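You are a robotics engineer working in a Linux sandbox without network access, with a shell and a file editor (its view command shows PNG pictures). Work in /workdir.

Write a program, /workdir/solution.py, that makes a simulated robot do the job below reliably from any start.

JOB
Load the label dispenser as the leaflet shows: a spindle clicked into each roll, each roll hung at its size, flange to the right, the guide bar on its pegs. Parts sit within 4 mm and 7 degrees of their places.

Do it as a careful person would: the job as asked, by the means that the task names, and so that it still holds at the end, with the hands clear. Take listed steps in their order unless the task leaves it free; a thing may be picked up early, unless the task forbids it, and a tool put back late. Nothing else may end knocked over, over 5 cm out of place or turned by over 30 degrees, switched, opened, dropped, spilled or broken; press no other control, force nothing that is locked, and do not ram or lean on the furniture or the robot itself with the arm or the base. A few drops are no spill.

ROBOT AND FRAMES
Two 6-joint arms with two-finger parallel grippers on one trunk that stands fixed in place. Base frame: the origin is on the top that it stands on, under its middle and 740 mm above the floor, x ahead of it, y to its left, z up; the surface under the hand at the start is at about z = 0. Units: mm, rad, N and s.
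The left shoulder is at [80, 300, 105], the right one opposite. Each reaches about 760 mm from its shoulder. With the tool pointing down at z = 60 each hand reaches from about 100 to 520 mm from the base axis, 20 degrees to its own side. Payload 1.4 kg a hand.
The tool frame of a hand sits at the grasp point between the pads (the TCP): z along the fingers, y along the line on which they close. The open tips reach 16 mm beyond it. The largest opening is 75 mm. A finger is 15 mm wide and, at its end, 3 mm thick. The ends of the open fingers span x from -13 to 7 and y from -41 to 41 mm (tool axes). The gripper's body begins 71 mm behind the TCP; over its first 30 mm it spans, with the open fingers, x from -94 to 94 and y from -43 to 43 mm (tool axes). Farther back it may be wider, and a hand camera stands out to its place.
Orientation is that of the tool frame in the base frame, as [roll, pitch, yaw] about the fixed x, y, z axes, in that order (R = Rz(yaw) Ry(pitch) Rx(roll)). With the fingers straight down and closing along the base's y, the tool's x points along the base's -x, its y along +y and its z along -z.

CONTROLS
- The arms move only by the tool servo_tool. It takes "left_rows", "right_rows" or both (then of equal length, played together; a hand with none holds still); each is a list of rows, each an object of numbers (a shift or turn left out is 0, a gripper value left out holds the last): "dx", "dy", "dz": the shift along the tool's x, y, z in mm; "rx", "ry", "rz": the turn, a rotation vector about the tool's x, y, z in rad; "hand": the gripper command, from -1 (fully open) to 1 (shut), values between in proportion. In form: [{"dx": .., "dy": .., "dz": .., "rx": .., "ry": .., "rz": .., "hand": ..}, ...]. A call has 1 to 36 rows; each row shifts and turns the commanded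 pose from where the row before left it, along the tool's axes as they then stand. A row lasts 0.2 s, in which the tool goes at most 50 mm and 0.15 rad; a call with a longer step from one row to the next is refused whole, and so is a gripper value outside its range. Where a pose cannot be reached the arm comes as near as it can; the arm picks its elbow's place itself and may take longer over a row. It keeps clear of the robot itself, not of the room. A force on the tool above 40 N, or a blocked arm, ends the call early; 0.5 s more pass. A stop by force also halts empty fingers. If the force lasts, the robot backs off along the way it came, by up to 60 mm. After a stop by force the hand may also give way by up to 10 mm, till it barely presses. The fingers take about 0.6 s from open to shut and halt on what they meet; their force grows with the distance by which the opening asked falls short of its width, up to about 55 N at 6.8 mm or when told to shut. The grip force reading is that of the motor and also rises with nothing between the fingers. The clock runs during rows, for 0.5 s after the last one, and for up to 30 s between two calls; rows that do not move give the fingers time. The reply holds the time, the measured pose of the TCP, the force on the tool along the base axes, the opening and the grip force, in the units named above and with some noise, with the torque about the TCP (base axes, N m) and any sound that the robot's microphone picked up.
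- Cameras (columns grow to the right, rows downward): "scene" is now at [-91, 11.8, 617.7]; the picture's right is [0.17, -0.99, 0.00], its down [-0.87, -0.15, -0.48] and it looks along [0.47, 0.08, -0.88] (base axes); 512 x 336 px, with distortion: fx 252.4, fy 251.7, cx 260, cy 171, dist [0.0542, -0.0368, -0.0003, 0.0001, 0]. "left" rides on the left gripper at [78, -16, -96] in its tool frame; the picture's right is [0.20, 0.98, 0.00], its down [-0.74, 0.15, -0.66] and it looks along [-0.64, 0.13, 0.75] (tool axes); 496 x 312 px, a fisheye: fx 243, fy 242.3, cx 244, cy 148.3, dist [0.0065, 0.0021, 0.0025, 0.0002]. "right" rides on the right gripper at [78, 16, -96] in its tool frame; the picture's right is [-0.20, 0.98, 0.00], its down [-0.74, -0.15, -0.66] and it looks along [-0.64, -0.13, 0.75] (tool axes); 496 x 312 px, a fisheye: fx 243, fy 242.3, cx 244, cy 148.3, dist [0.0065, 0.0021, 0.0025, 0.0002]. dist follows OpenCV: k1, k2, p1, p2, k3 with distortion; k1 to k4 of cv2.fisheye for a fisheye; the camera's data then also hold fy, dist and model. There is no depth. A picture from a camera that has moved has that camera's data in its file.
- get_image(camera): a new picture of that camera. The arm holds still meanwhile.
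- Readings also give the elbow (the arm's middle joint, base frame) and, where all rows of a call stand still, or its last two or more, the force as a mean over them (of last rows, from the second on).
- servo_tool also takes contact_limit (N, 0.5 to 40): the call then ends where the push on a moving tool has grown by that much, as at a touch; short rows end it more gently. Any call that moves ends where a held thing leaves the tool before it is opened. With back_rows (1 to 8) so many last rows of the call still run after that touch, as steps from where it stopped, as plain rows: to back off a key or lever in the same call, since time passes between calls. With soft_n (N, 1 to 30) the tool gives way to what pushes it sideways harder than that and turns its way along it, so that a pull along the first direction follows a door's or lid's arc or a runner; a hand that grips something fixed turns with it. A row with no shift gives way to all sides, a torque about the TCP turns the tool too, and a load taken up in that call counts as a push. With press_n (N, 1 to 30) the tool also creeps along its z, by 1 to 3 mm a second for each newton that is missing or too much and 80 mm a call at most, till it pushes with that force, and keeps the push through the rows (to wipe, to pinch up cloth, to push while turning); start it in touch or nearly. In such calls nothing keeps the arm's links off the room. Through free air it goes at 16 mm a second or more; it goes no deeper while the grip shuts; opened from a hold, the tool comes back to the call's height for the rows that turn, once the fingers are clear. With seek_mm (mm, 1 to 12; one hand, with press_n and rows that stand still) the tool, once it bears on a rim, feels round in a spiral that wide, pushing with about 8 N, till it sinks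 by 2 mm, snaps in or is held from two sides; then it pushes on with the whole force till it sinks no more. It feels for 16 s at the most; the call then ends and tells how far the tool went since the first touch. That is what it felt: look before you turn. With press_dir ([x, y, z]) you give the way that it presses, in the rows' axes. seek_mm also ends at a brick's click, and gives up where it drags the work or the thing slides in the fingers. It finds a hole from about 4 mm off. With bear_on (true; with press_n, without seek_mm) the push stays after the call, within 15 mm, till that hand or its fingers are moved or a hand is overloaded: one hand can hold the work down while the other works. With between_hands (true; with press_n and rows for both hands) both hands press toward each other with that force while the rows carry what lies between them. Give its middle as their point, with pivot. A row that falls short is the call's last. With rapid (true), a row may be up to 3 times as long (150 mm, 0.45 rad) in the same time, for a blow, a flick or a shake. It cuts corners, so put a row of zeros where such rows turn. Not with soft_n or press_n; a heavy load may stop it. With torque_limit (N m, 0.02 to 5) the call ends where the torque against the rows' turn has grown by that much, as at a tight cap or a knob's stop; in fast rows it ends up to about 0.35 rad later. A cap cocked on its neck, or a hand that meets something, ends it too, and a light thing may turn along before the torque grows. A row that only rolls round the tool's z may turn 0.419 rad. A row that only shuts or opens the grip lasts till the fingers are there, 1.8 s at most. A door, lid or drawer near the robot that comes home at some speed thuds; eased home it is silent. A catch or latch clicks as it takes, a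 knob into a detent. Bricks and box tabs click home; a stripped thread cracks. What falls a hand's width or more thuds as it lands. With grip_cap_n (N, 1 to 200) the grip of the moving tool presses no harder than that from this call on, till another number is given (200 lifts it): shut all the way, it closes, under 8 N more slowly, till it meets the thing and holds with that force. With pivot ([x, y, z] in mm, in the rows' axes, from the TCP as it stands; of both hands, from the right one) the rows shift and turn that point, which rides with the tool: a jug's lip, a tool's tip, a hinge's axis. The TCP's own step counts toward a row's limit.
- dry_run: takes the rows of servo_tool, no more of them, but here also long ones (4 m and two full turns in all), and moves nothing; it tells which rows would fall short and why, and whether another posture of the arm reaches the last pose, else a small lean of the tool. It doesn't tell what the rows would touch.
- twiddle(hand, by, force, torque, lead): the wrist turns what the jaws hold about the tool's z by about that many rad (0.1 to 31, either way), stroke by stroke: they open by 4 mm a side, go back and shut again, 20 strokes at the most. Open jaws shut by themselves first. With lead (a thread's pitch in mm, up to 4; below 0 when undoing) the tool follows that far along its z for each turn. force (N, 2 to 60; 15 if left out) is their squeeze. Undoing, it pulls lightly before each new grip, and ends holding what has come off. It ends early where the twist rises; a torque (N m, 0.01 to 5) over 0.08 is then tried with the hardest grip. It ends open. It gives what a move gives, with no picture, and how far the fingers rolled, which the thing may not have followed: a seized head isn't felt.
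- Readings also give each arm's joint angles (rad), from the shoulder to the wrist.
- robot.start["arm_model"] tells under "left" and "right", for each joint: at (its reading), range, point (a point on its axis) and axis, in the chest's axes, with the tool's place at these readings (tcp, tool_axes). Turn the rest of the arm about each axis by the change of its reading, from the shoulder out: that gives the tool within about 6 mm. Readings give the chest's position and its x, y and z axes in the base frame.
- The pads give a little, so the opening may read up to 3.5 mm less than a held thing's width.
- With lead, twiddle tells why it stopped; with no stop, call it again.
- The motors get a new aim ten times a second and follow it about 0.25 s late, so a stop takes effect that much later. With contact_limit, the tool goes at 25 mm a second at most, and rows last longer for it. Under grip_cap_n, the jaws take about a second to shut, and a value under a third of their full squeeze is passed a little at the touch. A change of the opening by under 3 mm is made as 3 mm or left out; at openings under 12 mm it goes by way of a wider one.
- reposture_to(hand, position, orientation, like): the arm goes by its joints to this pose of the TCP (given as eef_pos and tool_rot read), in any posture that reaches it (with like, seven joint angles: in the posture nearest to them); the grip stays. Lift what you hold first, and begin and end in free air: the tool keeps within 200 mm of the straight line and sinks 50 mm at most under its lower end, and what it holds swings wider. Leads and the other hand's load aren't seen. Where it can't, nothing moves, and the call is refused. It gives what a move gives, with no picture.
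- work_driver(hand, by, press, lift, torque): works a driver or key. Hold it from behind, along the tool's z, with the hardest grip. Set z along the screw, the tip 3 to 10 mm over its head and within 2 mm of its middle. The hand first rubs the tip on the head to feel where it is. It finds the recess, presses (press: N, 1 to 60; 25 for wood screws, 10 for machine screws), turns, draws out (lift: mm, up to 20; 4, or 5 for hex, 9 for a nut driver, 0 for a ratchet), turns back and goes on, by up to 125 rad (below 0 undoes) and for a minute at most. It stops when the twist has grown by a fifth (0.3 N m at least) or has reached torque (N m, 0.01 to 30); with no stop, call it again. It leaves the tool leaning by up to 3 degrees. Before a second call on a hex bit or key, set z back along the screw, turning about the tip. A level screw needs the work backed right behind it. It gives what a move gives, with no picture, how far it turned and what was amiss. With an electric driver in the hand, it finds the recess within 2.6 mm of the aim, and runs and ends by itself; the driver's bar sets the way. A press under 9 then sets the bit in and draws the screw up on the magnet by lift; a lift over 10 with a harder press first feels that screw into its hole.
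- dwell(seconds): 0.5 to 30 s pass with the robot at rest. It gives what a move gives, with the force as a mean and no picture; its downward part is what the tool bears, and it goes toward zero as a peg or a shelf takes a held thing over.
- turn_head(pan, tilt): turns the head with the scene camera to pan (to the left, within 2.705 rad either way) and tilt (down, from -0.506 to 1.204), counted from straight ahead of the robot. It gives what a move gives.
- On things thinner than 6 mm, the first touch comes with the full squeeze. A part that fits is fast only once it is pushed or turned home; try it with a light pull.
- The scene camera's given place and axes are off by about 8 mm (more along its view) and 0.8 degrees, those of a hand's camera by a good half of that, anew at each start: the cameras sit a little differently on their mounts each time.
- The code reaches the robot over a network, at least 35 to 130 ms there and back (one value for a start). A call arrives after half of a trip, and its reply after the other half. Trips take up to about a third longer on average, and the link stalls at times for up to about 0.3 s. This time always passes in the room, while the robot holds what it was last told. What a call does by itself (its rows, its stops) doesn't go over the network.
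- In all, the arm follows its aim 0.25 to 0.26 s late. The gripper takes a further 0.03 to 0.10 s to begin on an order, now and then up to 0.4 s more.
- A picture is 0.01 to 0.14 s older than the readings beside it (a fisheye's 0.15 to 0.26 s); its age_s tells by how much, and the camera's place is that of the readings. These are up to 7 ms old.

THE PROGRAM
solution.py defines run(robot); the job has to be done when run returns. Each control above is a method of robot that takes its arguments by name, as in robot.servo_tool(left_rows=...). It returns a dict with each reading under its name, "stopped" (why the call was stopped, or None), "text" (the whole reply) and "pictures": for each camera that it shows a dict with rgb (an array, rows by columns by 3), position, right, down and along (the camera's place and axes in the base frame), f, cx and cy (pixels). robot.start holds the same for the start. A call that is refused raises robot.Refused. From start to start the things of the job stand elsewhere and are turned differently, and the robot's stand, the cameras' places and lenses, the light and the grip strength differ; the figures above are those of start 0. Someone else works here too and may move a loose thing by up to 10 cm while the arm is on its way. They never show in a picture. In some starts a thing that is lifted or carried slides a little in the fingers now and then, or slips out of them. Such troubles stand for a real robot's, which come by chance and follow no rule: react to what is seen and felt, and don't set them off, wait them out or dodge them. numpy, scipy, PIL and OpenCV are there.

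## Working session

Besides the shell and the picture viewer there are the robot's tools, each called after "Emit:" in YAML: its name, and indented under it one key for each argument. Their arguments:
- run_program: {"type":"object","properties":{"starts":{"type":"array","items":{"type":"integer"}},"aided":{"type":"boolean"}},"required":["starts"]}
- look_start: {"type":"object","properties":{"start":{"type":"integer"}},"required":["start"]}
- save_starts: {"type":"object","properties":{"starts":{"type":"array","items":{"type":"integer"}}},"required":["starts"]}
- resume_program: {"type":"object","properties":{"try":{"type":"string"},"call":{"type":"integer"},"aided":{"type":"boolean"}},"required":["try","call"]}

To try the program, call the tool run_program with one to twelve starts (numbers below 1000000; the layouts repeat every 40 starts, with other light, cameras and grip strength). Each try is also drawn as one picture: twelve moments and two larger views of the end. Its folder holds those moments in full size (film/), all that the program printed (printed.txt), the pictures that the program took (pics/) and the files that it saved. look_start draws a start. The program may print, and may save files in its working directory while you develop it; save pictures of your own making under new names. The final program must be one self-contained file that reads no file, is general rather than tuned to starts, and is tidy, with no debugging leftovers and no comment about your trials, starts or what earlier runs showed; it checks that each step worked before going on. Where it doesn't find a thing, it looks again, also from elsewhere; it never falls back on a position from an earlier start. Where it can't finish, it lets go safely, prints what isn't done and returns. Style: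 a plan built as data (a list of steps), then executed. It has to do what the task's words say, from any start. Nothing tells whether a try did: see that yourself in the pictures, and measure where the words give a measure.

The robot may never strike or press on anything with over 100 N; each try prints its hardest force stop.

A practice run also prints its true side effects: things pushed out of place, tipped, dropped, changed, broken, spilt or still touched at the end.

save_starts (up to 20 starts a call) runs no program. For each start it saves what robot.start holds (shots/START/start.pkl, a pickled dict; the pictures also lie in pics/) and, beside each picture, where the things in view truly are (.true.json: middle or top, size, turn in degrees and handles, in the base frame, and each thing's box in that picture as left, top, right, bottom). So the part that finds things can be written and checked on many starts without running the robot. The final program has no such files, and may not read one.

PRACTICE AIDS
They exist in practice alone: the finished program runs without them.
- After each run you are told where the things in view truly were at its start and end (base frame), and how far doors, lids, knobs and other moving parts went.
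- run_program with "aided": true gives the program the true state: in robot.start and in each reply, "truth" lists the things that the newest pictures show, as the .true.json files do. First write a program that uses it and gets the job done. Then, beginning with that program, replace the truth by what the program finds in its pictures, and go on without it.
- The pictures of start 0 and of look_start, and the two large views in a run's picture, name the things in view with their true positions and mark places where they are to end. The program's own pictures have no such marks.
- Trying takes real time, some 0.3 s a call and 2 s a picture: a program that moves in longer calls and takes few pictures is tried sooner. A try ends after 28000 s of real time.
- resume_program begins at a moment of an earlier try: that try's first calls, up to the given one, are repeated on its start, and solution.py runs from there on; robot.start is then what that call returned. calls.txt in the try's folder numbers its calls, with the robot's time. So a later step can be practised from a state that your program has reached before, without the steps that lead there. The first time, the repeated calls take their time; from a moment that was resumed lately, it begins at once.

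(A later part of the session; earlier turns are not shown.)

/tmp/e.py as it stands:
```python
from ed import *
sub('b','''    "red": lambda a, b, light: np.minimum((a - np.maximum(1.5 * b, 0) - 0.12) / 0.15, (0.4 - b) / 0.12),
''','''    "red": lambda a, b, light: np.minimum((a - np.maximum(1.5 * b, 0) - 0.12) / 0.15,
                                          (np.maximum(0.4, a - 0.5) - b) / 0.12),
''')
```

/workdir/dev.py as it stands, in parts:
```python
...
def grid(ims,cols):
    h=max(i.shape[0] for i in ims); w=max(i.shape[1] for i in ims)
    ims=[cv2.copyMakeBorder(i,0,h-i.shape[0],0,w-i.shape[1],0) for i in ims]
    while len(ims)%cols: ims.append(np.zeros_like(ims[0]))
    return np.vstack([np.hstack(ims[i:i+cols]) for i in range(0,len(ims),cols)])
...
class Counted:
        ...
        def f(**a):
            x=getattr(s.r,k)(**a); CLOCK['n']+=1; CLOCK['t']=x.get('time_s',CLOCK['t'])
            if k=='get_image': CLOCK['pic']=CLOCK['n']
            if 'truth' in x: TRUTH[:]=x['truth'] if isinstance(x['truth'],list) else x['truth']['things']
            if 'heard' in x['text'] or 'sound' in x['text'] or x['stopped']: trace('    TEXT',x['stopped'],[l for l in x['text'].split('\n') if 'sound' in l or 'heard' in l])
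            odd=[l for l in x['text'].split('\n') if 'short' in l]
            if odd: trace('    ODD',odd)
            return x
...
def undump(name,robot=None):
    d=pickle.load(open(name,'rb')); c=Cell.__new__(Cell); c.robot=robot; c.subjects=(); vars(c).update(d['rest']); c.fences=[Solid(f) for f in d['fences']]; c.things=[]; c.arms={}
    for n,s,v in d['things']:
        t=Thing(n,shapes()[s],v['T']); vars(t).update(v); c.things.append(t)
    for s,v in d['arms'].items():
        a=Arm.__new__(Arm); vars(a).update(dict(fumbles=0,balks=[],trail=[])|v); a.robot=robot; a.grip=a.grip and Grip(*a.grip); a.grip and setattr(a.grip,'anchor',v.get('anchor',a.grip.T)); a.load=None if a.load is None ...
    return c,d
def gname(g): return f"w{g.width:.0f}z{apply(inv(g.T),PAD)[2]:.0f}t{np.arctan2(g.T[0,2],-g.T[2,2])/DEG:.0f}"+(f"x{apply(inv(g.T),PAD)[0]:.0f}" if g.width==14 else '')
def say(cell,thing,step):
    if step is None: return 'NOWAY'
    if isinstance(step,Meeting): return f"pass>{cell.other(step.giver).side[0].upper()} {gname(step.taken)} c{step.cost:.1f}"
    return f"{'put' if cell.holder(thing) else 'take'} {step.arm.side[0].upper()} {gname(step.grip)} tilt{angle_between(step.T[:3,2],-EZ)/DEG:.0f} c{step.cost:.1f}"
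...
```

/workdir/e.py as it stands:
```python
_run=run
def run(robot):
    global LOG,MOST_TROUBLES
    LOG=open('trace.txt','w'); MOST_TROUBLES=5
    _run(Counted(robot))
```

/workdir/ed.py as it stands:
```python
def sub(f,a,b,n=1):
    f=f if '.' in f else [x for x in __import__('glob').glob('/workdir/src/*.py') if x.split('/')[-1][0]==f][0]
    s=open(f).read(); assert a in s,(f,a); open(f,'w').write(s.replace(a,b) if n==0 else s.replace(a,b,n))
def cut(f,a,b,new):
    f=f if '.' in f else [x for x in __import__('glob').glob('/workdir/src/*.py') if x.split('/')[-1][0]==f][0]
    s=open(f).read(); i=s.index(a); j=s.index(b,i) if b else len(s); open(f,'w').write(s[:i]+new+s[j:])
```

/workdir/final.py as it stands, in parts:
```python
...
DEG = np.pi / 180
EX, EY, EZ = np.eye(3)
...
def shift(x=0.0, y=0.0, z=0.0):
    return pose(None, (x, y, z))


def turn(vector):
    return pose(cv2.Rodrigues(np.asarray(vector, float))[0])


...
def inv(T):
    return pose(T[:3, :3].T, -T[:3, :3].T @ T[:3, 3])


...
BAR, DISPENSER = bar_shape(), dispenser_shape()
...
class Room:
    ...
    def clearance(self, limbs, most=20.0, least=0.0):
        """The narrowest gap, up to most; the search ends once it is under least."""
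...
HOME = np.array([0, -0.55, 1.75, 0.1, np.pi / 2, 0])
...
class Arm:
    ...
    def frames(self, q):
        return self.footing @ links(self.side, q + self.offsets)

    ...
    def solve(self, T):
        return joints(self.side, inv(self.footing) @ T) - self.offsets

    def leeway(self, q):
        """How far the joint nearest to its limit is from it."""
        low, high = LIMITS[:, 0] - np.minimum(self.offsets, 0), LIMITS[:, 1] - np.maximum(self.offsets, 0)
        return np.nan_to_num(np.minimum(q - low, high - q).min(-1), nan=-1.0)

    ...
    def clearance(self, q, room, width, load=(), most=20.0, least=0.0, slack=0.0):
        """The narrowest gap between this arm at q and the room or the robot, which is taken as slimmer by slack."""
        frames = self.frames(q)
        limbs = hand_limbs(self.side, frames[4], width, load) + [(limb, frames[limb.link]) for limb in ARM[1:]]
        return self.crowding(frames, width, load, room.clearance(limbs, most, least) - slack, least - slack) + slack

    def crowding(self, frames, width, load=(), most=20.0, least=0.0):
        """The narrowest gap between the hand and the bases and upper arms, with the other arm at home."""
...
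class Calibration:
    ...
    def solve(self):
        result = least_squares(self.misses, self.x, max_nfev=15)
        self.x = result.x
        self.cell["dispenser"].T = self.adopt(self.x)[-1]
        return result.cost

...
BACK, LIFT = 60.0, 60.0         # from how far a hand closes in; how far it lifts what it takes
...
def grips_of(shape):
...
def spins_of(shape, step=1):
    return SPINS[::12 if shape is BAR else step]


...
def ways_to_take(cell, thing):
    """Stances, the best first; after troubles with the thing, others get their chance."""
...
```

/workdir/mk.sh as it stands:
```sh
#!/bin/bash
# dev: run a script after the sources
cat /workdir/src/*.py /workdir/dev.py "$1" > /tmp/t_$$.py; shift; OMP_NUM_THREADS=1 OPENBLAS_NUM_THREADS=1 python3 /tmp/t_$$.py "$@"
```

View /workdir/v/a.png

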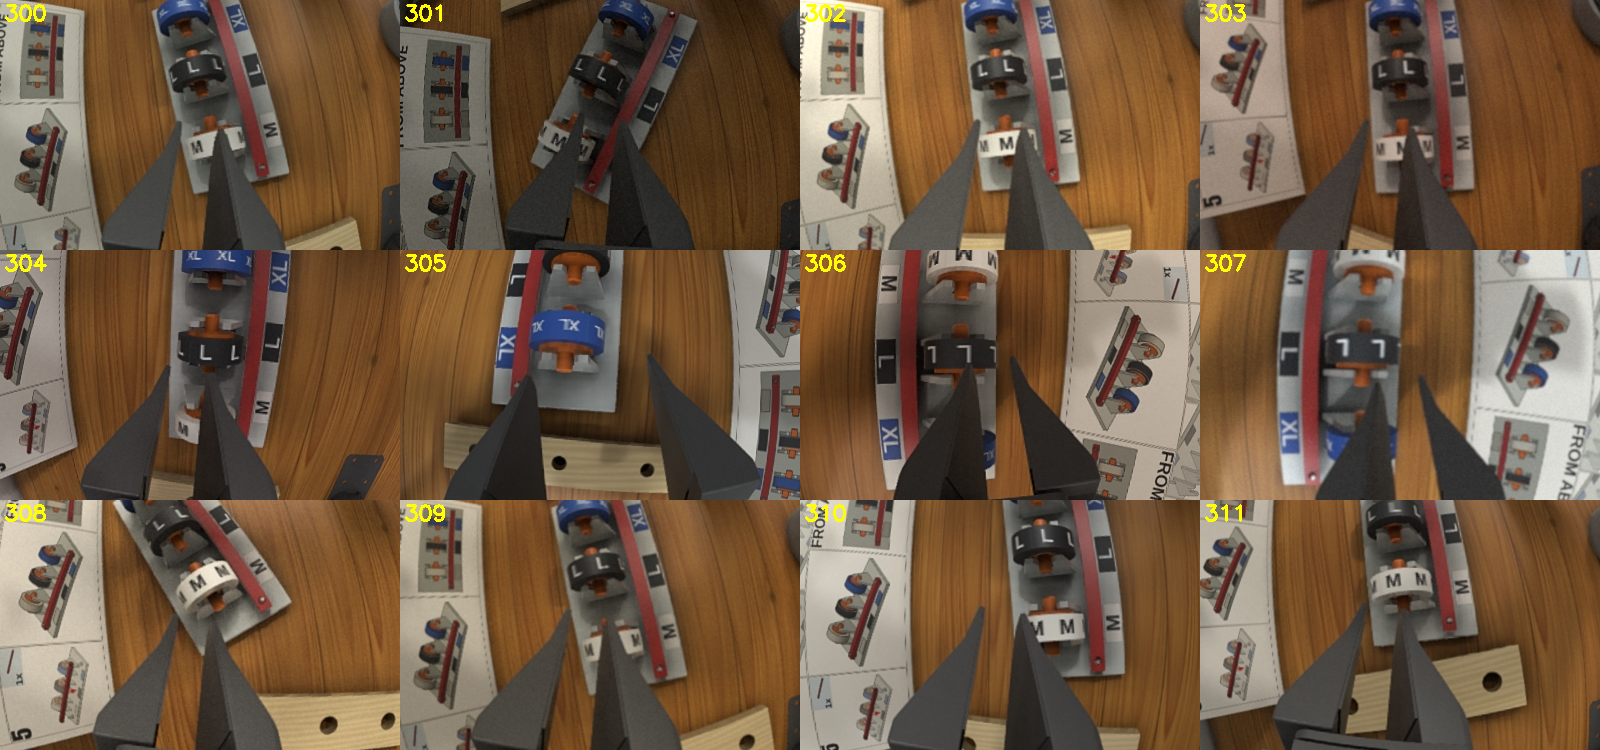

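View /workdir/v/b.png

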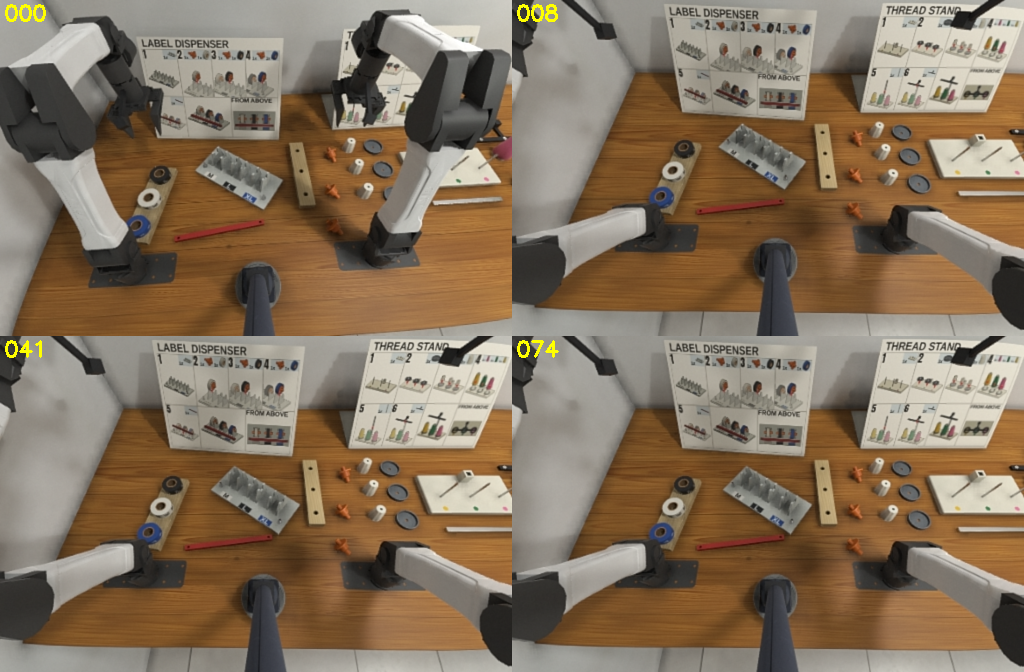

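Emit:
run_program:
  starts: [312,313,314,315,316,317,318,319,320,321,322,323]

```text
start 312: the program ran to its end; ended at 1001 s after 645 calls; force stops 0; side effects: none; picture: runs/054_start312/film.png
truly, at the start (base frame, mm): dispenser base middle [296.0, 22.0, 32.0], turned -88.0 degrees; label roll middle [362.0, 288.0, 28.0], turned 122.0 degrees; label roll middle [425.0, 135.0, 10.0], turned 47.0 degrees; label roll middle [171.0, 249.0, 10.0], turned -146.0 degrees; guide bar middle [179.0, 34.0, 6.0], turned 90.0 degrees; roll spindle middle [134.0, -203.0, 15.0], turned 163.0 degrees; roll spindle middle [324.0, -216.0, 15.0], turned 47.0 degrees; roll spindle middle [522.0, -236.0, 15.0], turned -44.0 degrees; cone holder middle [400.0, -322.0, 21.0], turned -90.0 degrees; loading block middle [325.0, 291.0, 9.0], turned -97.0 degrees; cone holder middle [315.0, -322.0, 21.0], turned -90.0 degrees; cone dish middle [399.0, -405.0, 6.0], turned -90.0 degrees; cone dish middle [307.0, -405.0, 6.0], turned -90.0 degrees; cone holder middle [230.0, -322.0, 21.0], turned -90.0 degrees; spindle block middle [310.0, -150.0, 9.0], turned -90.0 degrees; cone dish middle [215.0, -405.0, 6.0], turned -90.0 degrees
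truly, at the end (base frame, mm): dispenser base middle [296.0, 22.0, 32.0], turned -88.0 degrees; label roll middle [306.0, 96.0, 52.0], turned -178.0 degrees; label roll middle [308.0, 23.0, 52.0], turned 1.0 degrees; label roll middle [310.0, -47.0, 52.0], turned -178.0 degrees; guide bar middle [268.0, 22.0, 21.0], turned 92.0 degrees; roll spindle middle [308.0, 21.0, 52.0], turned -179.0 degrees; roll spindle middle [306.0, 95.0, 52.0], turned 2.0 degrees; roll spindle middle [310.0, -48.0, 52.0], turned -178.0 degrees
stand a spindle in roll L: the right hand is held back
The dispenser is loaded.

start 313: the program ran to its end; ended at 895 s after 557 calls; force stops 0; side effects: none; picture: runs/054_start313/film.png
truly, at the start (base frame, mm): dispenser base middle [288.0, -50.0, 32.0], turned -90.0 degrees; label roll middle [201.0, 168.0, 28.0], turned -74.0 degrees; label roll middle [399.0, 48.0, 10.0], turned 169.0 degrees; label roll middle [116.0, 123.0, 28.0], turned 127.0 degrees; guide bar middle [136.0, -48.0, 6.0], turned 63.0 degrees; roll spindle middle [230.0, -250.0, 28.0], turned 90.0 degrees; roll spindle middle [222.0, -335.0, 15.0], turned 65.0 degrees; roll spindle middle [391.0, -316.0, 15.0], turned 129.0 degrees; spindle block middle [310.0, -250.0, 9.0], turned -90.0 degrees; cone holder middle [400.0, -422.0, 21.0], turned -90.0 degrees; cone holder middle [315.0, -422.0, 21.0], turned -90.0 degrees; cone holder middle [230.0, -422.0, 21.0], turned -90.0 degrees; cone dish middle [399.0, -505.0, 6.0], turned -90.0 degrees; cone dish middle [307.0, -505.0, 6.0], turned -90.0 degrees; loading block middle [201.0, 168.0, 9.0], turned -74.0 degrees; cone dish middle [215.0, -505.0, 6.0], turned -90.0 degrees
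truly, at the end (base frame, mm): dispenser base middle [287.0, -50.0, 32.0], turned -90.0 degrees; label roll middle [299.0, 24.0, 52.0], turned 180.0 degrees; label roll middle [301.0, -49.0, 52.0], turned -180.0 degrees; label roll middle [300.0, -119.0, 52.0], turned 1.0 degrees; guide bar middle [260.0, -51.0, 21.0], turned 90.0 degrees; roll spindle middle [299.0, 22.0, 52.0], turned 0.0 degrees; roll spindle middle [301.0, -51.0, 52.0], turned -180.0 degrees; roll spindle middle [300.0, -121.0, 52.0], turned 1.0 degrees
The dispenser is loaded.

start 314: the program ran to its end; ended at 981 s after 566 calls; force stops 0; side effects: none; picture: runs/054_start314/film.png
truly, at the start (base frame, mm): dispenser base middle [268.0, 139.0, 32.0], turned -92.0 degrees; label roll middle [302.0, 379.0, 28.0], turned -80.0 degrees; label roll middle [393.0, 368.0, 28.0], turned -67.0 degrees; label roll middle [223.0, 365.0, 28.0], turned 20.0 degrees; guide bar middle [137.0, 56.0, 6.0], turned 91.0 degrees; roll spindle middle [88.0, -78.0, 15.0], turned -110.0 degrees; roll spindle middle [253.0, -138.0, 15.0], turned -102.0 degrees; roll spindle middle [373.0, 20.0, 15.0], turned 145.0 degrees; cone dish middle [399.0, -305.0, 6.0], turned -90.0 degrees; cone holder middle [400.0, -222.0, 21.0], turned -90.0 degrees; cone dish middle [307.0, -305.0, 6.0], turned -90.0 degrees; cone holder middle [315.0, -222.0, 21.0], turned -90.0 degrees; loading block middle [302.0, 379.0, 9.0], turned -80.0 degrees; cone holder middle [230.0, -222.0, 21.0], turned -90.0 degrees; thread stand leaflet middle [584.0, -400.0, 133.0], turned -90.0 degrees; cone dish middle [215.0, -305.0, 6.0], turned -90.0 degrees
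truly, at the end (base frame, mm): dispenser base middle [268.0, 139.0, 32.0], turned -92.0 degrees; label roll middle [283.0, 213.0, 52.0], turned -1.0 degrees; label roll middle [280.0, 139.0, 52.0], turned -1.0 degrees; label roll middle [279.0, 69.0, 52.0], turned 178.0 degrees; guide bar middle [241.0, 140.0, 21.0], turned -91.0 degrees; roll spindle middle [280.0, 137.0, 52.0], turned -1.0 degrees; roll spindle middle [279.0, 67.0, 52.0], turned -2.0 degrees; roll spindle middle [283.0, 211.0, 52.0], turned 179.0 degrees
The dispenser is loaded.

start 315: the program ran to its end; ended at 982 s after 632 calls; force stops 0; side effects: none; picture: runs/054_start315/film.png
truly, at the start (base frame, mm): dispenser base middle [320.0, 40.0, 32.0], turned 88.0 degrees; label roll middle [285.0, 343.0, 10.0], turned -114.0 degrees; label roll middle [413.0, 315.0, 10.0], turned -153.0 degrees; label roll middle [146.0, 221.0, 23.0], turned 125.0 degrees; guide bar middle [147.0, 99.0, 6.0], turned 132.0 degrees; roll spindle middle [151.0, -192.0, 28.0], turned 89.0 degrees; roll spindle middle [180.0, -59.0, 15.0], turned 77.0 degrees; roll spindle middle [311.0, -194.0, 28.0], turned 89.0 degrees; cone holder middle [350.0, -322.0, 21.0], turned -90.0 degrees; cone dish middle [349.0, -405.0, 6.0], turned -90.0 degrees; cone holder middle [265.0, -322.0, 21.0], turned -90.0 degrees; loading block middle [260.0, 255.0, 9.0], turned -90.0 degrees; cone dish middle [257.0, -405.0, 6.0], turned -90.0 degrees; spindle block middle [231.0, -193.0, 9.0], turned -91.0 degrees; cone holder middle [180.0, -322.0, 21.0], turned -90.0 degrees; thread stand leaflet middle [534.0, -500.0, 133.0], turned -90.0 degrees
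truly, at the end (base frame, mm): dispenser base middle [320.0, 40.0, 32.0], turned 88.0 degrees; label roll middle [305.0, -34.0, 52.0], turned 178.0 degrees; label roll middle [308.0, 38.0, 52.0], turned -3.0 degrees; label roll middle [311.0, 109.0, 52.0], turned -3.0 degrees; guide bar middle [348.0, 38.0, 21.0], turned -92.0 degrees; roll spindle middle [311.0, 111.0, 52.0], turned -3.0 degrees; roll spindle middle [305.0, -32.0, 52.0], turned 178.0 degrees; roll spindle middle [308.0, 40.0, 52.0], turned -3.0 degrees
lay roll M on the loading block: the white roll is not where it was
hang roll L at its size: the black roll stops 35 mm above its place
The dispenser is loaded.

start 316: the program ran to its end; ended at 1025 s after 657 calls; force stops 0; side effects: none; picture: runs/054_start316/film.png
truly, at the start (base frame, mm): dispenser base middle [301.0, -76.0, 32.0], turned -107.0 degrees; label roll middle [267.0, 226.0, 28.0], turned 136.0 degrees; label roll middle [420.0, 235.0, 10.0], turned -166.0 degrees; label roll middle [145.0, 207.0, 25.0], turned 179.0 degrees; guide bar middle [167.0, -58.0, 6.0], turned 98.0 degrees; roll spindle middle [213.0, -297.0, 28.0], turned 88.0 degrees; roll spindle middle [293.0, -299.0, 28.0], turned 88.0 degrees; roll spindle middle [373.0, -302.0, 28.0], turned 88.0 degrees; spindle block middle [293.0, -299.0, 9.0], turned -92.0 degrees; cone holder middle [400.0, -422.0, 21.0], turned -90.0 degrees; cone holder middle [315.0, -422.0, 21.0], turned -90.0 degrees; loading block middle [249.0, 202.0, 9.0], turned -71.0 degrees; cone holder middle [230.0, -422.0, 21.0], turned -90.0 degrees; cone dish middle [399.0, -505.0, 6.0], turned -90.0 degrees; label dispenser leaflet middle [558.0, -102.0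, 133.0], turned -94.0 degrees; cone dish middle [307.0, -505.0, 6.0], turned -90.0 degrees
truly, at the end (base frame, mm): dispenser base middle [301.0, -76.0, 32.0], turned -107.0 degrees; label roll middle [335.0, -11.0, 52.0], turned -17.0 degrees; label roll middle [314.0, -78.0, 52.0], turned -17.0 degrees; label roll middle [292.0, -148.0, 52.0], turned -17.0 degrees; guide bar middle [274.0, -69.0, 21.0], turned 73.0 degrees; roll spindle middle [334.0, -12.0, 52.0], turned -17.0 degrees; roll spindle middle [314.0, -79.0, 52.0], turned -17.0 degrees; roll spindle middle [292.0, -149.0, 52.0], turned -17.0 degrees
lay roll L on the loading block: the black roll is not between the fingers
The dispenser is loaded.

start 317: the program ran to its end; ended at 1237 s after 711 calls; force stops 0; side effects: reel bar is still touched; reel bar does not stay where it was left; picture: runs/054_start317/film.png
truly, at the start (base frame, mm): dispenser base middle [254.0, -45.0, 32.0], turned -89.0 degrees; label roll middle [297.0, 219.0, 10.0], turned -76.0 degrees; label roll middle [430.0, 72.0, 10.0], turned -100.0 degrees; label roll middle [217.0, 228.0, 10.0], turned 76.0 degrees; guide bar middle [139.0, -12.0, 6.0], turned -100.0 degrees; roll spindle middle [208.0, -258.0, 28.0], turned 99.0 degrees; roll spindle middle [287.0, -245.0, 28.0], turned 99.0 degrees; roll spindle middle [366.0, -232.0, 28.0], turned 99.0 degrees; cone holder middle [400.0, -422.0, 21.0], turned -90.0 degrees; spindle block middle [287.0, -245.0, 9.0], turned -81.0 degrees; cone holder middle [315.0, -422.0, 21.0], turned -90.0 degrees; loading block middle [310.0, 155.0, 9.0], turned -90.0 degrees; cone holder middle [230.0, -422.0, 21.0], turned -90.0 degrees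; cone dish middle [399.0, -505.0, 6.0], turned -90.0 degrees; cone dish middle [307.0, -505.0, 6.0], turned -90.0 degrees; label dispenser leaflet middle [574.0, -50.0, 133.0], turned -90.0 degrees
truly, at the end (base frame, mm): dispenser base middle [254.0, -45.0, 32.0], turned -89.0 degrees; label roll middle [266.0, 29.0, 52.0], turned -179.0 degrees; label roll middle [267.0, -43.0, 52.0], turned 1.0 degrees; label roll middle [268.0, -115.0, 52.0], turned 1.0 degrees; guide bar middle [495.0, 297.0, 547.0], turned -4.0 degrees; roll spindle middle [268.0, -117.0, 52.0], turned -179.0 degrees; roll spindle middle [267.0, -44.0, 52.0], turned -179.0 degrees; roll spindle middle [266.0, 27.0, 52.0], turned -179.0 degrees
put the guide bar on its pegs: the right arm was stopped: stopped in row 5 (right hand): the held thing left the tool; the commanded pose is now the measured one
put the guide bar on its pegs: the guide bar stops 18 mm above its place
put the guide bar on its pegs: the guide bar stops 18 mm above its place
put the guide bar on its pegs: there is no room to lay the guide bar down
put the guide bar on its pegs: there is no room to lay the guide bar down
put the guide bar on its pegs: there is no room to lay the guide bar down
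put the guide bar on its pegs: there is no room to lay the guide bar down
put the guide bar on its pegs: there is no room to lay the guide bar down
put the guide bar on its pegs: there is no room to lay the guide bar down
put the guide bar on its pegs: there is no room to lay the guide bar down
put the guide bar on its pegs: there is no room to lay the guide bar down
put the guide bar on its pegs: there is no room to lay the guide bar down
put the guide bar on its pegs: there is no room to lay the guide bar down
put the guide bar on its pegs: there is no room to lay the guide bar down
put the guide bar on its pegs: there is no room to lay the guide bar down
Not done: put the guide bar on its pegs; check the work, with the hands clear

start 318: the program ran to its end; ended at 971 s after 597 calls; force stops 0; side effects: none; picture: runs/054_start318/film.png
truly, at the start (base frame, mm): dispenser base middle [288.0, -50.0, 32.0], turned -90.0 degrees; label roll middle [319.0, 171.0, 28.0], turned 152.0 degrees; label roll middle [396.0, 30.0, 10.0], turned -30.0 degrees; label roll middle [124.0, 123.0, 16.0], turned 126.0 degrees; guide bar middle [117.0, -21.0, 6.0], turned 88.0 degrees; roll spindle middle [154.0, -302.0, 15.0], turned 64.0 degrees; roll spindle middle [255.0, -337.0, 15.0], turned -163.0 degrees; roll spindle middle [404.0, -363.0, 15.0], turned 153.0 degrees; spindle block middle [310.0, -250.0, 9.0], turned -90.0 degrees; loading block middle [371.0, 183.0, 9.0], turned -97.0 degrees; cone holder middle [400.0, -422.0, 21.0], turned -90.0 degrees; cone holder middle [315.0, -422.0, 21.0], turned -90.0 degrees; label dispenser leaflet middle [562.0, -131.0, 133.0], turned -90.0 degrees; cone holder middle [230.0, -422.0, 21.0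], turned -90.0 degrees; cone dish middle [399.0, -505.0, 6.0], turned -90.0 degrees; cone dish middle [307.0, -505.0, 6.0], turned -90.0 degrees
truly, at the end (base frame, mm): dispenser base middle [287.0, -50.0, 32.0], turned -90.0 degrees; label roll middle [300.0, 25.0, 52.0], turned 0.0 degrees; label roll middle [300.0, -47.0, 52.0], turned -180.0 degrees; label roll middle [300.0, -119.0, 52.0], turned 0.0 degrees; guide bar middle [260.0, -50.0, 21.0], turned 90.0 degrees; roll spindle middle [300.0, 24.0, 52.0], turned -180.0 degrees; roll spindle middle [300.0, -48.0, 52.0], turned 0.0 degrees; roll spindle middle [300.0, -121.0, 52.0], turned -180.0 degrees
The dispenser is loaded.

start 319: the program ran to its end; ended at 1140 s after 711 calls; force stops 0; side effects: none; picture: runs/054_start319/film.png
truly, at the start (base frame, mm): dispenser base middle [288.0, 50.0, 32.0], turned -90.0 degrees; label roll middle [278.0, 335.0, 10.0], turned -24.0 degrees; label roll middle [401.0, 286.0, 28.0], turned -107.0 degrees; label roll middle [218.0, 227.0, 28.0], turned -21.0 degrees; guide bar middle [147.0, 63.0, 6.0], turned -114.0 degrees; roll spindle middle [260.0, -216.0, 28.0], turned 107.0 degrees; roll spindle middle [336.0, -193.0, 28.0], turned 107.0 degrees; roll spindle middle [416.0, -62.0, 15.0], turned 18.0 degrees; cone holder middle [400.0, -322.0, 21.0], turned -90.0 degrees; cone holder middle [315.0, -322.0, 21.0], turned -90.0 degrees; loading block middle [310.0, 255.0, 9.0], turned -90.0 degrees; cone dish middle [399.0, -405.0, 6.0], turned -90.0 degrees; spindle block middle [336.0, -193.0, 9.0], turned -73.0 degrees; cone dish middle [307.0, -405.0, 6.0], turned -90.0 degrees; cone holder middle [230.0, -322.0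, 21.0], turned -90.0 degrees; cone dish middle [215.0, -405.0, 6.0], turned -90.0 degrees
truly, at the end (base frame, mm): dispenser base middle [288.0, 50.0, 32.0], turned -90.0 degrees; label roll middle [300.0, 124.0, 52.0], turned 180.0 degrees; label roll middle [300.0, 53.0, 52.0], turned 0.0 degrees; label roll middle [300.0, -19.0, 52.0], turned 0.0 degrees; guide bar middle [76.0, 113.0, 6.0], turned -106.0 degrees; roll spindle middle [300.0, -21.0, 52.0], turned 0.0 degrees; roll spindle middle [300.0, 51.0, 52.0], turned 0.0 degrees; roll spindle middle [300.0, 122.0, 52.0], turned 180.0 degrees
put the guide bar on its pegs: the guide bar seems to lie where no grip serves
put the guide bar on its pegs: the guide bar seems to lie where no grip serves
put the guide bar on its pegs: the guide bar seems to lie where no grip serves
put the guide bar on its pegs: the guide bar seems to lie where no grip serves
put the guide bar on its pegs: the guide bar seems to lie where no grip serves
put the guide bar on its pegs: the guide bar seems to lie where no grip serves
put the guide bar on its pegs: the guide bar seems to lie where no grip serves
put the guide bar on its pegs: the guide bar seems to lie where no grip serves
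put the guide bar on its pegs: the guide bar seems to lie where no grip serves
put the guide bar on its pegs: the guide bar seems to lie where no grip serves
put the guide bar on its pegs: the guide bar seems to lie where no grip serves
put the guide bar on its pegs: the guide bar seems to lie where no grip serves
put the guide bar on its pegs: the guide bar seems to lie where no grip serves
put the guide bar on its pegs: the guide bar seems to lie where no grip serves
put the guide bar on its pegs: the guide bar seems to lie where no grip serves
Not done: put the guide bar on its pegs; check the work, with the hands clear

start 320: the program ran to its end; ended at 886 s after 537 calls; force stops 0; side effects: none; picture: runs/054_start320/film.png
truly, at the start (base frame, mm): dispenser base middle [290.0, 24.0, 32.0], turned -86.0 degrees; label roll middle [257.0, 266.0, 28.0], turned -78.0 degrees; label roll middle [432.0, 170.0, 10.0], turned 10.0 degrees; label roll middle [179.0, 250.0, 28.0], turned 22.0 degrees; guide bar middle [156.0, 67.0, 6.0], turned 112.0 degrees; roll spindle middle [299.0, -214.0, 15.0], turned 105.0 degrees; roll spindle middle [429.0, -271.0, 15.0], turned -68.0 degrees; roll spindle middle [427.0, -34.0, 15.0], turned -33.0 degrees; cone holder middle [400.0, -322.0, 21.0], turned -90.0 degrees; cone holder middle [315.0, -322.0, 21.0], turned -90.0 degrees; cone dish middle [399.0, -405.0, 6.0], turned -90.0 degrees; loading block middle [257.0, 266.0, 9.0], turned -78.0 degrees; cone dish middle [307.0, -405.0, 6.0], turned -90.0 degrees; cone holder middle [230.0, -322.0, 21.0], turned -90.0 degrees; spindle block middle [310.0, -150.0, 9.0], turned -90.0 degrees; cone dish middle [215.0, -405.0, 6.0], turned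 -90.0 degrees
truly, at the end (base frame, mm): dispenser base middle [290.0, 24.0, 32.0], turned -86.0 degrees; label roll middle [297.0, 97.0, 52.0], turned 4.0 degrees; label roll middle [303.0, 27.0, 52.0], turned 4.0 degrees; label roll middle [308.0, -44.0, 52.0], turned -176.0 degrees; guide bar middle [262.0, 22.0, 21.0], turned 94.0 degrees; roll spindle middle [303.0, 26.0, 52.0], turned -176.0 degrees; roll spindle middle [308.0, -45.0, 52.0], turned 4.0 degrees; roll spindle middle [297.0, 96.0, 52.0], turned 4.0 degrees
The dispenser is loaded.

start 321: the program ran to its end; ended at 985 s after 606 calls; force stops 0; side effects: none; picture: runs/054_start321/film.png
truly, at the start (base frame, mm): dispenser base middle [366.0, 94.0, 32.0], turned -107.0 degrees; label roll middle [367.0, 401.0, 10.0], turned -74.0 degrees; label roll middle [386.0, 287.0, 28.0], turned -57.0 degrees; label roll middle [249.0, 349.0, 23.0], turned 23.0 degrees; guide bar middle [181.0, 119.0, 6.0], turned -67.0 degrees; roll spindle middle [225.0, -110.0, 28.0], turned 76.0 degrees; roll spindle middle [303.0, -129.0, 28.0], turned 76.0 degrees; roll spindle middle [381.0, -148.0, 28.0], turned 76.0 degrees; cone holder middle [400.0, -272.0, 21.0], turned -90.0 degrees; cone holder middle [315.0, -272.0, 21.0], turned -90.0 degrees; cone dish middle [399.0, -355.0, 6.0], turned -90.0 degrees; loading block middle [310.0, 305.0, 9.0], turned -90.0 degrees; cone dish middle [307.0, -355.0, 6.0], turned -90.0 degrees; cone holder middle [230.0, -272.0, 21.0], turned -90.0 degrees; spindle block middle [303.0, -129.0, 9.0], turned -104.0 degrees; cone dish middle [215.0, -355.0, 6.0], turned -90.0 degrees
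truly, at the end (base frame, mm): dispenser base middle [366.0, 94.0, 32.0], turned -107.0 degrees; label roll middle [399.0, 160.0, 52.0], turned 163.0 degrees; label roll middle [378.0, 92.0, 52.0], turned 163.0 degrees; label roll middle [357.0, 24.0, 52.0], turned -17.0 degrees; guide bar middle [340.0, 102.0, 21.0], turned 73.0 degrees; roll spindle middle [398.0, 159.0, 52.0], turned 163.0 degrees; roll spindle middle [378.0, 91.0, 52.0], turned 163.0 degrees; roll spindle middle [357.0, 23.0, 52.0], turned 163.0 degrees
put the guide bar on its pegs: the guide bar is not between the fingers
The dispenser is loaded.

start 322: the program ran to its end; ended at 918 s after 582 calls; force stops 0; side effects: none; picture: runs/054_start322/film.png
truly, at the start (base frame, mm): dispenser base middle [317.0, 125.0, 32.0], turned -88.0 degrees; label roll middle [347.0, 437.0, 10.0], turned 2.0 degrees; label roll middle [373.0, 295.0, 20.0], turned -87.0 degrees; label roll middle [265.0, 435.0, 10.0], turned 81.0 degrees; guide bar middle [139.0, 126.0, 6.0], turned -118.0 degrees; roll spindle middle [133.0, -78.0, 28.0], turned 98.0 degrees; roll spindle middle [212.0, -67.0, 28.0], turned 98.0 degrees; roll spindle middle [392.0, -63.0, 15.0], turned -49.0 degrees; cone dish middle [399.0, -305.0, 6.0], turned -90.0 degrees; cone holder middle [400.0, -222.0, 21.0], turned -90.0 degrees; cone dish middle [307.0, -305.0, 6.0], turned -90.0 degrees; cone holder middle [315.0, -222.0, 21.0], turned -90.0 degrees; loading block middle [294.0, 346.0, 9.0], turned -89.0 degrees; cone holder middle [230.0, -222.0, 21.0], turned -90.0 degrees; thread stand leaflet middle [584.0, -400.0, 133.0], turned -90.0 degrees; cone dish middle [215.0, -305.0, 6.0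], turned -90.0 degrees
truly, at the end (base frame, mm): dispenser base middle [317.0, 125.0, 32.0], turned -88.0 degrees; label roll middle [328.0, 200.0, 52.0], turned -178.0 degrees; label roll middle [330.0, 128.0, 52.0], turned 2.0 degrees; label roll middle [333.0, 55.0, 52.0], turned 2.0 degrees; guide bar middle [290.0, 124.0, 21.0], turned -88.0 degrees; roll spindle middle [333.0, 53.0, 52.0], turned -178.0 degrees; roll spindle middle [330.0, 126.0, 52.0], turned 2.0 degrees; roll spindle middle [328.0, 198.0, 52.0], turned -178.0 degrees
The dispenser is loaded.

start 323: the program ran to its end; ended at 973 s after 577 calls; force stops 0; side effects: none; picture: runs/054_start323/film.png
truly, at the start (base frame, mm): dispenser base middle [332.0, -29.0, 32.0], turned -94.0 degrees; label roll middle [204.0, 304.0, 10.0], turned 104.0 degrees; label roll middle [286.0, 243.0, 25.0], turned 80.0 degrees; label roll middle [128.0, 196.0, 28.0], turned -114.0 degrees; guide bar middle [172.0, -63.0, 6.0], turned 106.0 degrees; roll spindle middle [183.0, -247.0, 28.0], turned 90.0 degrees; roll spindle middle [263.0, -247.0, 28.0], turned 90.0 degrees; roll spindle middle [343.0, -247.0, 28.0], turned 90.0 degrees; cone holder middle [350.0, -372.0, 21.0], turned -90.0 degrees; spindle block middle [263.0, -247.0, 9.0], turned -90.0 degrees; cone holder middle [265.0, -372.0, 21.0], turned -90.0 degrees; cone dish middle [349.0, -455.0, 6.0], turned -90.0 degrees; loading block middle [235.0, 199.0, 9.0], turned -85.0 degrees; cone dish middle [257.0, -455.0, 6.0], turned -90.0 degrees; cone holder middle [180.0, -372.0, 21.0], turned -90.0 degrees; thread stand leaflet middle [534.0, -550.0, 133.0], turned -90.0 degrees
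truly, at the end (base frame, mm): dispenser base middle [332.0, -29.0, 32.0], turned -94.0 degrees; label roll middle [349.0, 44.0, 52.0], turned 176.0 degrees; label roll middle [344.0, -28.0, 52.0], turned 176.0 degrees; label roll middle [339.0, -99.0, 52.0], turned -4.0 degrees; guide bar middle [304.0, -26.0, 21.0], turned 86.0 degrees; roll spindle middle [343.0, -30.0, 52.0], turned -4.0 degrees; roll spindle middle [349.0, 43.0, 52.0], turned -4.0 degrees; roll spindle middle [339.0, -100.0, 52.0], turned -4.0 degrees
The dispenser is loaded.
```

View /workdir/runs/054_start319/film.png

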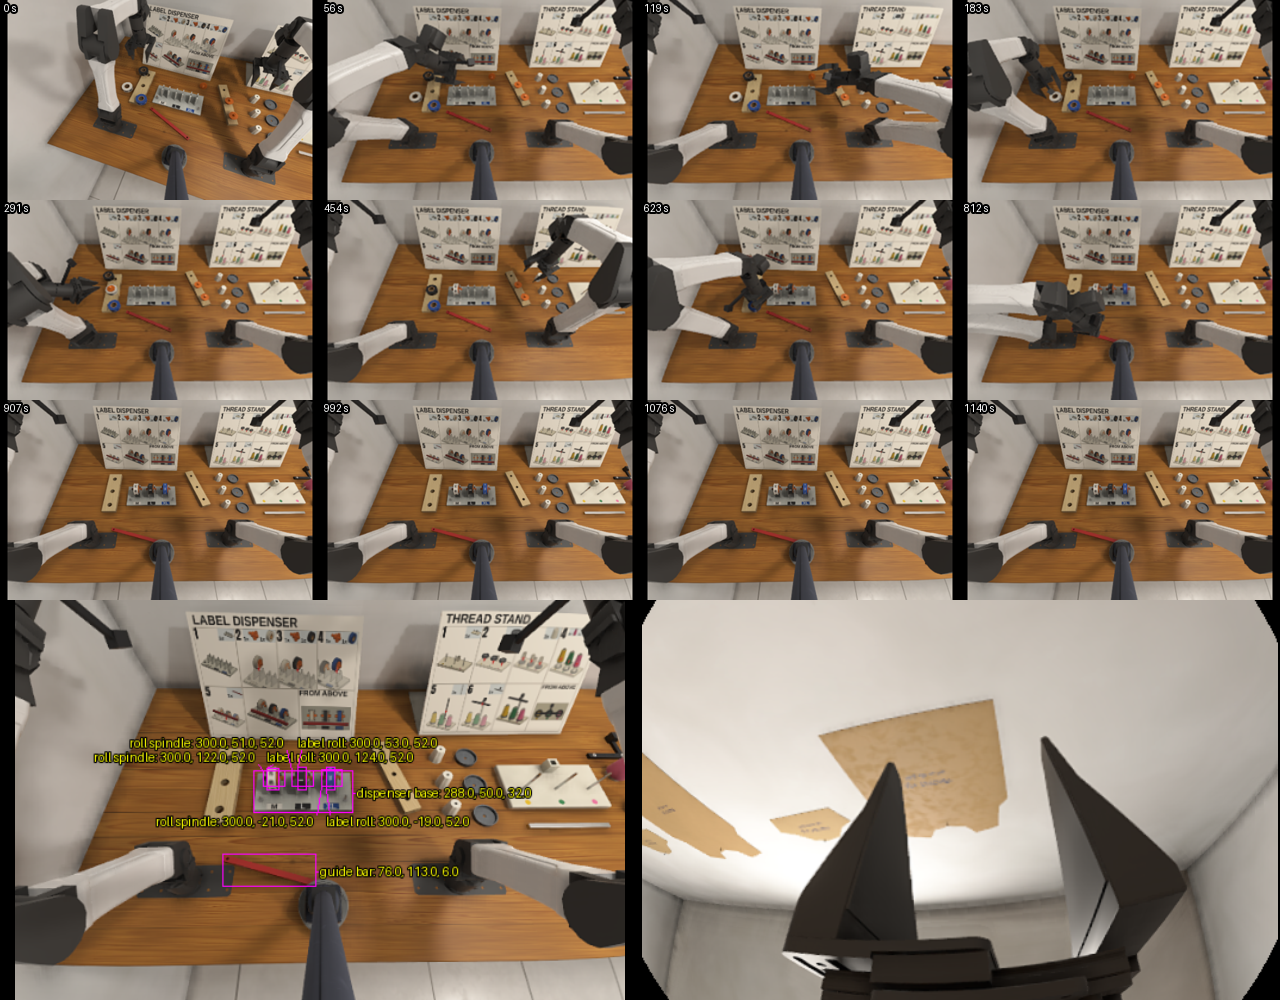

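```bash
cd /workdir && cat rs.sh bld.sh tr.sh && ls runs/054_start317/pics/*.png | tail -42 | xargs -n1 basename | tr '\n' ' '; echo; ls runs/054_start319/pics/*.png | tail -50 | xargs -n1 basename | tr '\n' ' '; ./bld.sh e.py
```

```text
#!/bin/bash
# dev: build for a resume: rs.sh RUN CALL
echo "RUN,CALL='$1',$2" > /tmp/rc.py; /workdir/bld.sh /tmp/rc.py /workdir/r.py
#!/bin/bash
cat /workdir/src/*.py /workdir/dev.py "$@" > /workdir/solution.py; python3 -m py_compile /workdir/solution.py
#!/bin/bash
# dev: condensed trace
grep -v -e "sight" -e "^\[.*\] \(left\|right\|scene\) " -e " glide " /workdir/runs/$1*_start$2/trace.txt | awk '{k=$0; sub(/^\[[^]]*\] /,"",k); if (k!=p || k !~ /^==/) print; if (k ~ /^==/) p=k}' | cut -c1-150
476_right.png 490_right.png 493_right.png 499_left.png 510_left.png 515_left.png 524_left.png 530_left.png 532_right.png 540_right.png 544_right.png 550_right.png 568_right.png 571_right.png 574_right.png 578_right.png 587_right.png 595_scene.png 598_right.png 601_right.png 606_left.png 609_left.png 620_left.png 624_left.png 631_left.png 660_scene.png 663_right.png 667_left.png 672_left.png 701_scene.png 706_scene.png 711_scene.png 716_scene.png 721_scene.png 726_scene.png 731_scene.png 736_scene.png 741_scene.png 746_scene.png 751_scene.png 756_scene.png 761_scene.png 
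558_right.png 561_right.png 565_left.png 569_left.png 574_left.png 578_left.png 586_scene.png 589_left.png 592_left.png 597_scene.png 600_right.png 603_right.png 608_left.png 616_scene.png 619_left.png 622_left.png 628_scene.png 631_left.png 634_left.png 639_scene.png 642_right.png 645_right.png 651_scene.png 654_left.png 657_left.png 663_scene.png 666_left.png 669_left.png 674_scene.png 677_right.png 680_right.png 686_scene.png 689_left.png 692_left.png 698_scene.png 701_left.png 704_left.png 709_scene.png 712_right.png 715_right.png 721_scene.png 724_left.png 727_left.png 733_scene.png 736_left.png 739_left.png 744_scene.png 747_right.png 750_right.png 756_scene.png 
```

Emit:
run_program:
  starts: [317,319]
  aided: true

```text
start 317: the program ran to its end; ended at 1018 s after 612 calls; force stops 0; side effects: none; picture: runs/055_start317/film.png
truly, at the start (base frame, mm): dispenser base middle [254.0, -45.0, 32.0], turned -89.0 degrees; label roll middle [297.0, 219.0, 10.0], turned -76.0 degrees; label roll middle [430.0, 72.0, 10.0], turned -100.0 degrees; label roll middle [217.0, 228.0, 10.0], turned 76.0 degrees; guide bar middle [139.0, -12.0, 6.0], turned -100.0 degrees; roll spindle middle [208.0, -258.0, 28.0], turned 99.0 degrees; roll spindle middle [287.0, -245.0, 28.0], turned 99.0 degrees; roll spindle middle [366.0, -232.0, 28.0], turned 99.0 degrees; cone holder middle [400.0, -422.0, 21.0], turned -90.0 degrees; spindle block middle [287.0, -245.0, 9.0], turned -81.0 degrees; cone holder middle [315.0, -422.0, 21.0], turned -90.0 degrees; loading block middle [310.0, 155.0, 9.0], turned -90.0 degrees; cone holder middle [230.0, -422.0, 21.0], turned -90.0 degrees; cone dish middle [399.0, -505.0, 6.0], turned -90.0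 degrees; cone dish middle [307.0, -505.0, 6.0], turned -90.0 degrees; label dispenser leaflet middle [574.0, -50.0, 133.0], turned -90.0 degrees
truly, at the end (base frame, mm): dispenser base middle [254.0, -45.0, 32.0], turned -89.0 degrees; label roll middle [265.0, 29.0, 52.0], turned -179.0 degrees; label roll middle [266.0, -43.0, 52.0], turned -179.0 degrees; label roll middle [267.0, -116.0, 52.0], turned -179.0 degrees; guide bar middle [226.0, -46.0, 21.0], turned -89.0 degrees; roll spindle middle [267.0, -117.0, 52.0], turned 1.0 degrees; roll spindle middle [266.0, -45.0, 52.0], turned -179.0 degrees; roll spindle middle [265.0, 27.0, 52.0], turned -179.0 degrees
lay roll XL on the loading block: the blue roll is not between the fingers
The dispenser is loaded.

start 319: the program ran to its end; ended at 888 s after 583 calls; force stops 0; side effects: none; picture: runs/055_start319/film.png
truly, at the start (base frame, mm): dispenser base middle [288.0, 50.0, 32.0], turned -90.0 degrees; label roll middle [278.0, 335.0, 10.0], turned -24.0 degrees; label roll middle [401.0, 286.0, 28.0], turned -107.0 degrees; label roll middle [218.0, 227.0, 28.0], turned -21.0 degrees; guide bar middle [147.0, 63.0, 6.0], turned -114.0 degrees; roll spindle middle [260.0, -216.0, 28.0], turned 107.0 degrees; roll spindle middle [336.0, -193.0, 28.0], turned 107.0 degrees; roll spindle middle [416.0, -62.0, 15.0], turned 18.0 degrees; cone holder middle [400.0, -322.0, 21.0], turned -90.0 degrees; cone holder middle [315.0, -322.0, 21.0], turned -90.0 degrees; loading block middle [310.0, 255.0, 9.0], turned -90.0 degrees; cone dish middle [399.0, -405.0, 6.0], turned -90.0 degrees; spindle block middle [336.0, -193.0, 9.0], turned -73.0 degrees; cone dish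 middle [307.0, -405.0, 6.0], turned -90.0 degrees; cone holder middle [230.0, -322.0, 21.0], turned -90.0 degrees; cone dish middle [215.0, -405.0, 6.0], turned -90.0 degrees
truly, at the end (base frame, mm): dispenser base middle [288.0, 50.0, 32.0], turned -90.0 degrees; label roll middle [300.0, 124.0, 52.0], turned 180.0 degrees; label roll middle [300.0, 52.0, 52.0], turned 0.0 degrees; label roll middle [300.0, -20.0, 52.0], turned 0.0 degrees; guide bar middle [260.0, 50.0, 21.0], turned -90.0 degrees; roll spindle middle [300.0, -22.0, 52.0], turned 0.0 degrees; roll spindle middle [300.0, 51.0, 52.0], turned 0.0 degrees; roll spindle middle [300.0, 123.0, 52.0], turned 180.0 degrees
The dispenser is loaded.
```

```bash
cd /workdir && cat r.py; grep "guide bar" runs/055_start319/trace.txt | head; cat > /tmp/a.py <<'EOF'
n=max(int(f.split('_')[-1][:-4]) for f in glob.glob('runs/055_start319/cell_*.pkl') if undump(f)[0]['guide bar'].T[2,3]<10 and not any(a.load for a in undump(f)[0].arms.values()))
c,_=undump(f'runs/055_start319/cell_{n}.pkl'); print(n)
b=c['guide bar']; b.T=shift(76,113,6)@turn(-106*DEG*EZ)
for a in c.arms.values(): a.q=HOME
for t in ways_to_take(c,b): print(say(c,b,t),t.T[:3,3])
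room=c.room(b)
for arm in c.arms.values():
  for g in grips_of(BAR):
    for T in b.T@spins_of(BAR)@inv(g.T):
        qs=arm.solve(np.array([T,T@shift(0,0,-25),T@shift(0,0,-BACK),shift(0,0,25)@T,shift(0,0,LIFT)@T]))
        if arm.leeway(qs[0])>0:
            cl=[arm.clearance(q,room,g.opening,(),30,-99,11) if arm.leeway(q)>-.5 else np.nan for q in qs]
            if cl[0]>-8: print(arm.side,gname(g),T[:3,3].round(),T[:3,0].round(1),'lee',arm.leeway(qs).round(2),'cl',np.round(cl),'crowd',round(arm.crowding(arm.frames(qs[0]),g.opening,(),30,-99)))
ims=[cv2.imread(f'runs/054_start319/pics/{n}.png') for n in ('561_right','565_left','569_left','574_left','578_left','586_scene')]
cv2.imwrite('v/a.png',grid(ims,3))
EOF
./mk.sh /tmp/a.py; sed -n 556,590p runs/054_start319/calls.txt | awk '{printf "%s:%s ",$1,$4}'
```

```text
def run(robot):
    global LOG,MOST_TROUBLES
    LOG=open('trace.txt','w'); MOST_TROUBLES=3
    r=Counted(robot); c,d=undump(f'/workdir/runs/{RUN}/cell_{CALL}.pkl',r); CLOCK['n']=CALL
    for a in c.arms.values(): a.read(robot.start)
    print([s.text for s in execute(c)])
[790s c524 p524] == put the guide bar on its pegs
[800s c528 p528]   sight guide bar 0.91 [146.09  63.31   6.03] 0 err [-0.9  0.3  0. ] t0
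[800s c528 p528] == put the guide bar on its pegs
[800s c528 p528] guide bar take L w14z3t10x110 tilt10 c2.4
[805s c532 p532]   sight guide bar 0.89 [146.67  64.5    6.23] 0 err [-0.3  1.5  0.2] t0
[819s c543 p543] == put the guide bar on its pegs
[819s c543 p543] guide bar put L w14z4t10x110 tilt10 c2.6
[854s c569 p569]   sight guide bar 0.9 [260.22  52.53  19.14] 0 err [ 0.2  2.5 -1.9] t0
[868s c575 p575]   sight guide bar 0.91 [259.95  51.98  19.47] 0 err [-0.1  2.  -1.5] t0
556:servo_tool 557:dwell 558:get_image 559:servo_tool 560:servo_tool 561:reposture_to 562:dwell 563:get_image 564:dry_run 565:dwell 566:servo_tool 567:reposture_to 568:reposture_to 569:servo_tool 570:dwell 571:get_image 572:servo_tool 573:dwell 574:get_image 575:servo_tool 576:dwell 577:get_image 578:dwell 579:reposture_to 580:reposture_to 581:servo_tool 582:dwell 583:get_image 584:servo_tool 585:dwell 586:get_image 587:servo_tool 588:dwell 589:get_image 590:dwell Traceback (most recent call last):
  File "/tmp/t_15102.py", line 2266, in <module>
    n=max(int(f.split('_')[-1][:-4]) for f in glob.glob('runs/055_start319/cell_*.pkl') if undump(f)[0]['guide bar'].T[2,3]<10 and not any(a.load for a in undump(f)[0].arms.values()))
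  File "/tmp/t_15102.py", line 2266, in <genexpr>
    n=max(int(f.split('_')[-1][:-4]) for f in glob.glob('runs/055_start319/cell_*.pkl') if undump(f)[0]['guide bar'].T[2,3]<10 and not any(a.load for a in undump(f)[0].arms.values()))
                                                                                           ~~~~~~~~~~~~~~~~~~~~~~~~~~~^^^^^
TypeError: 'NoneType' object is not subscriptable
```

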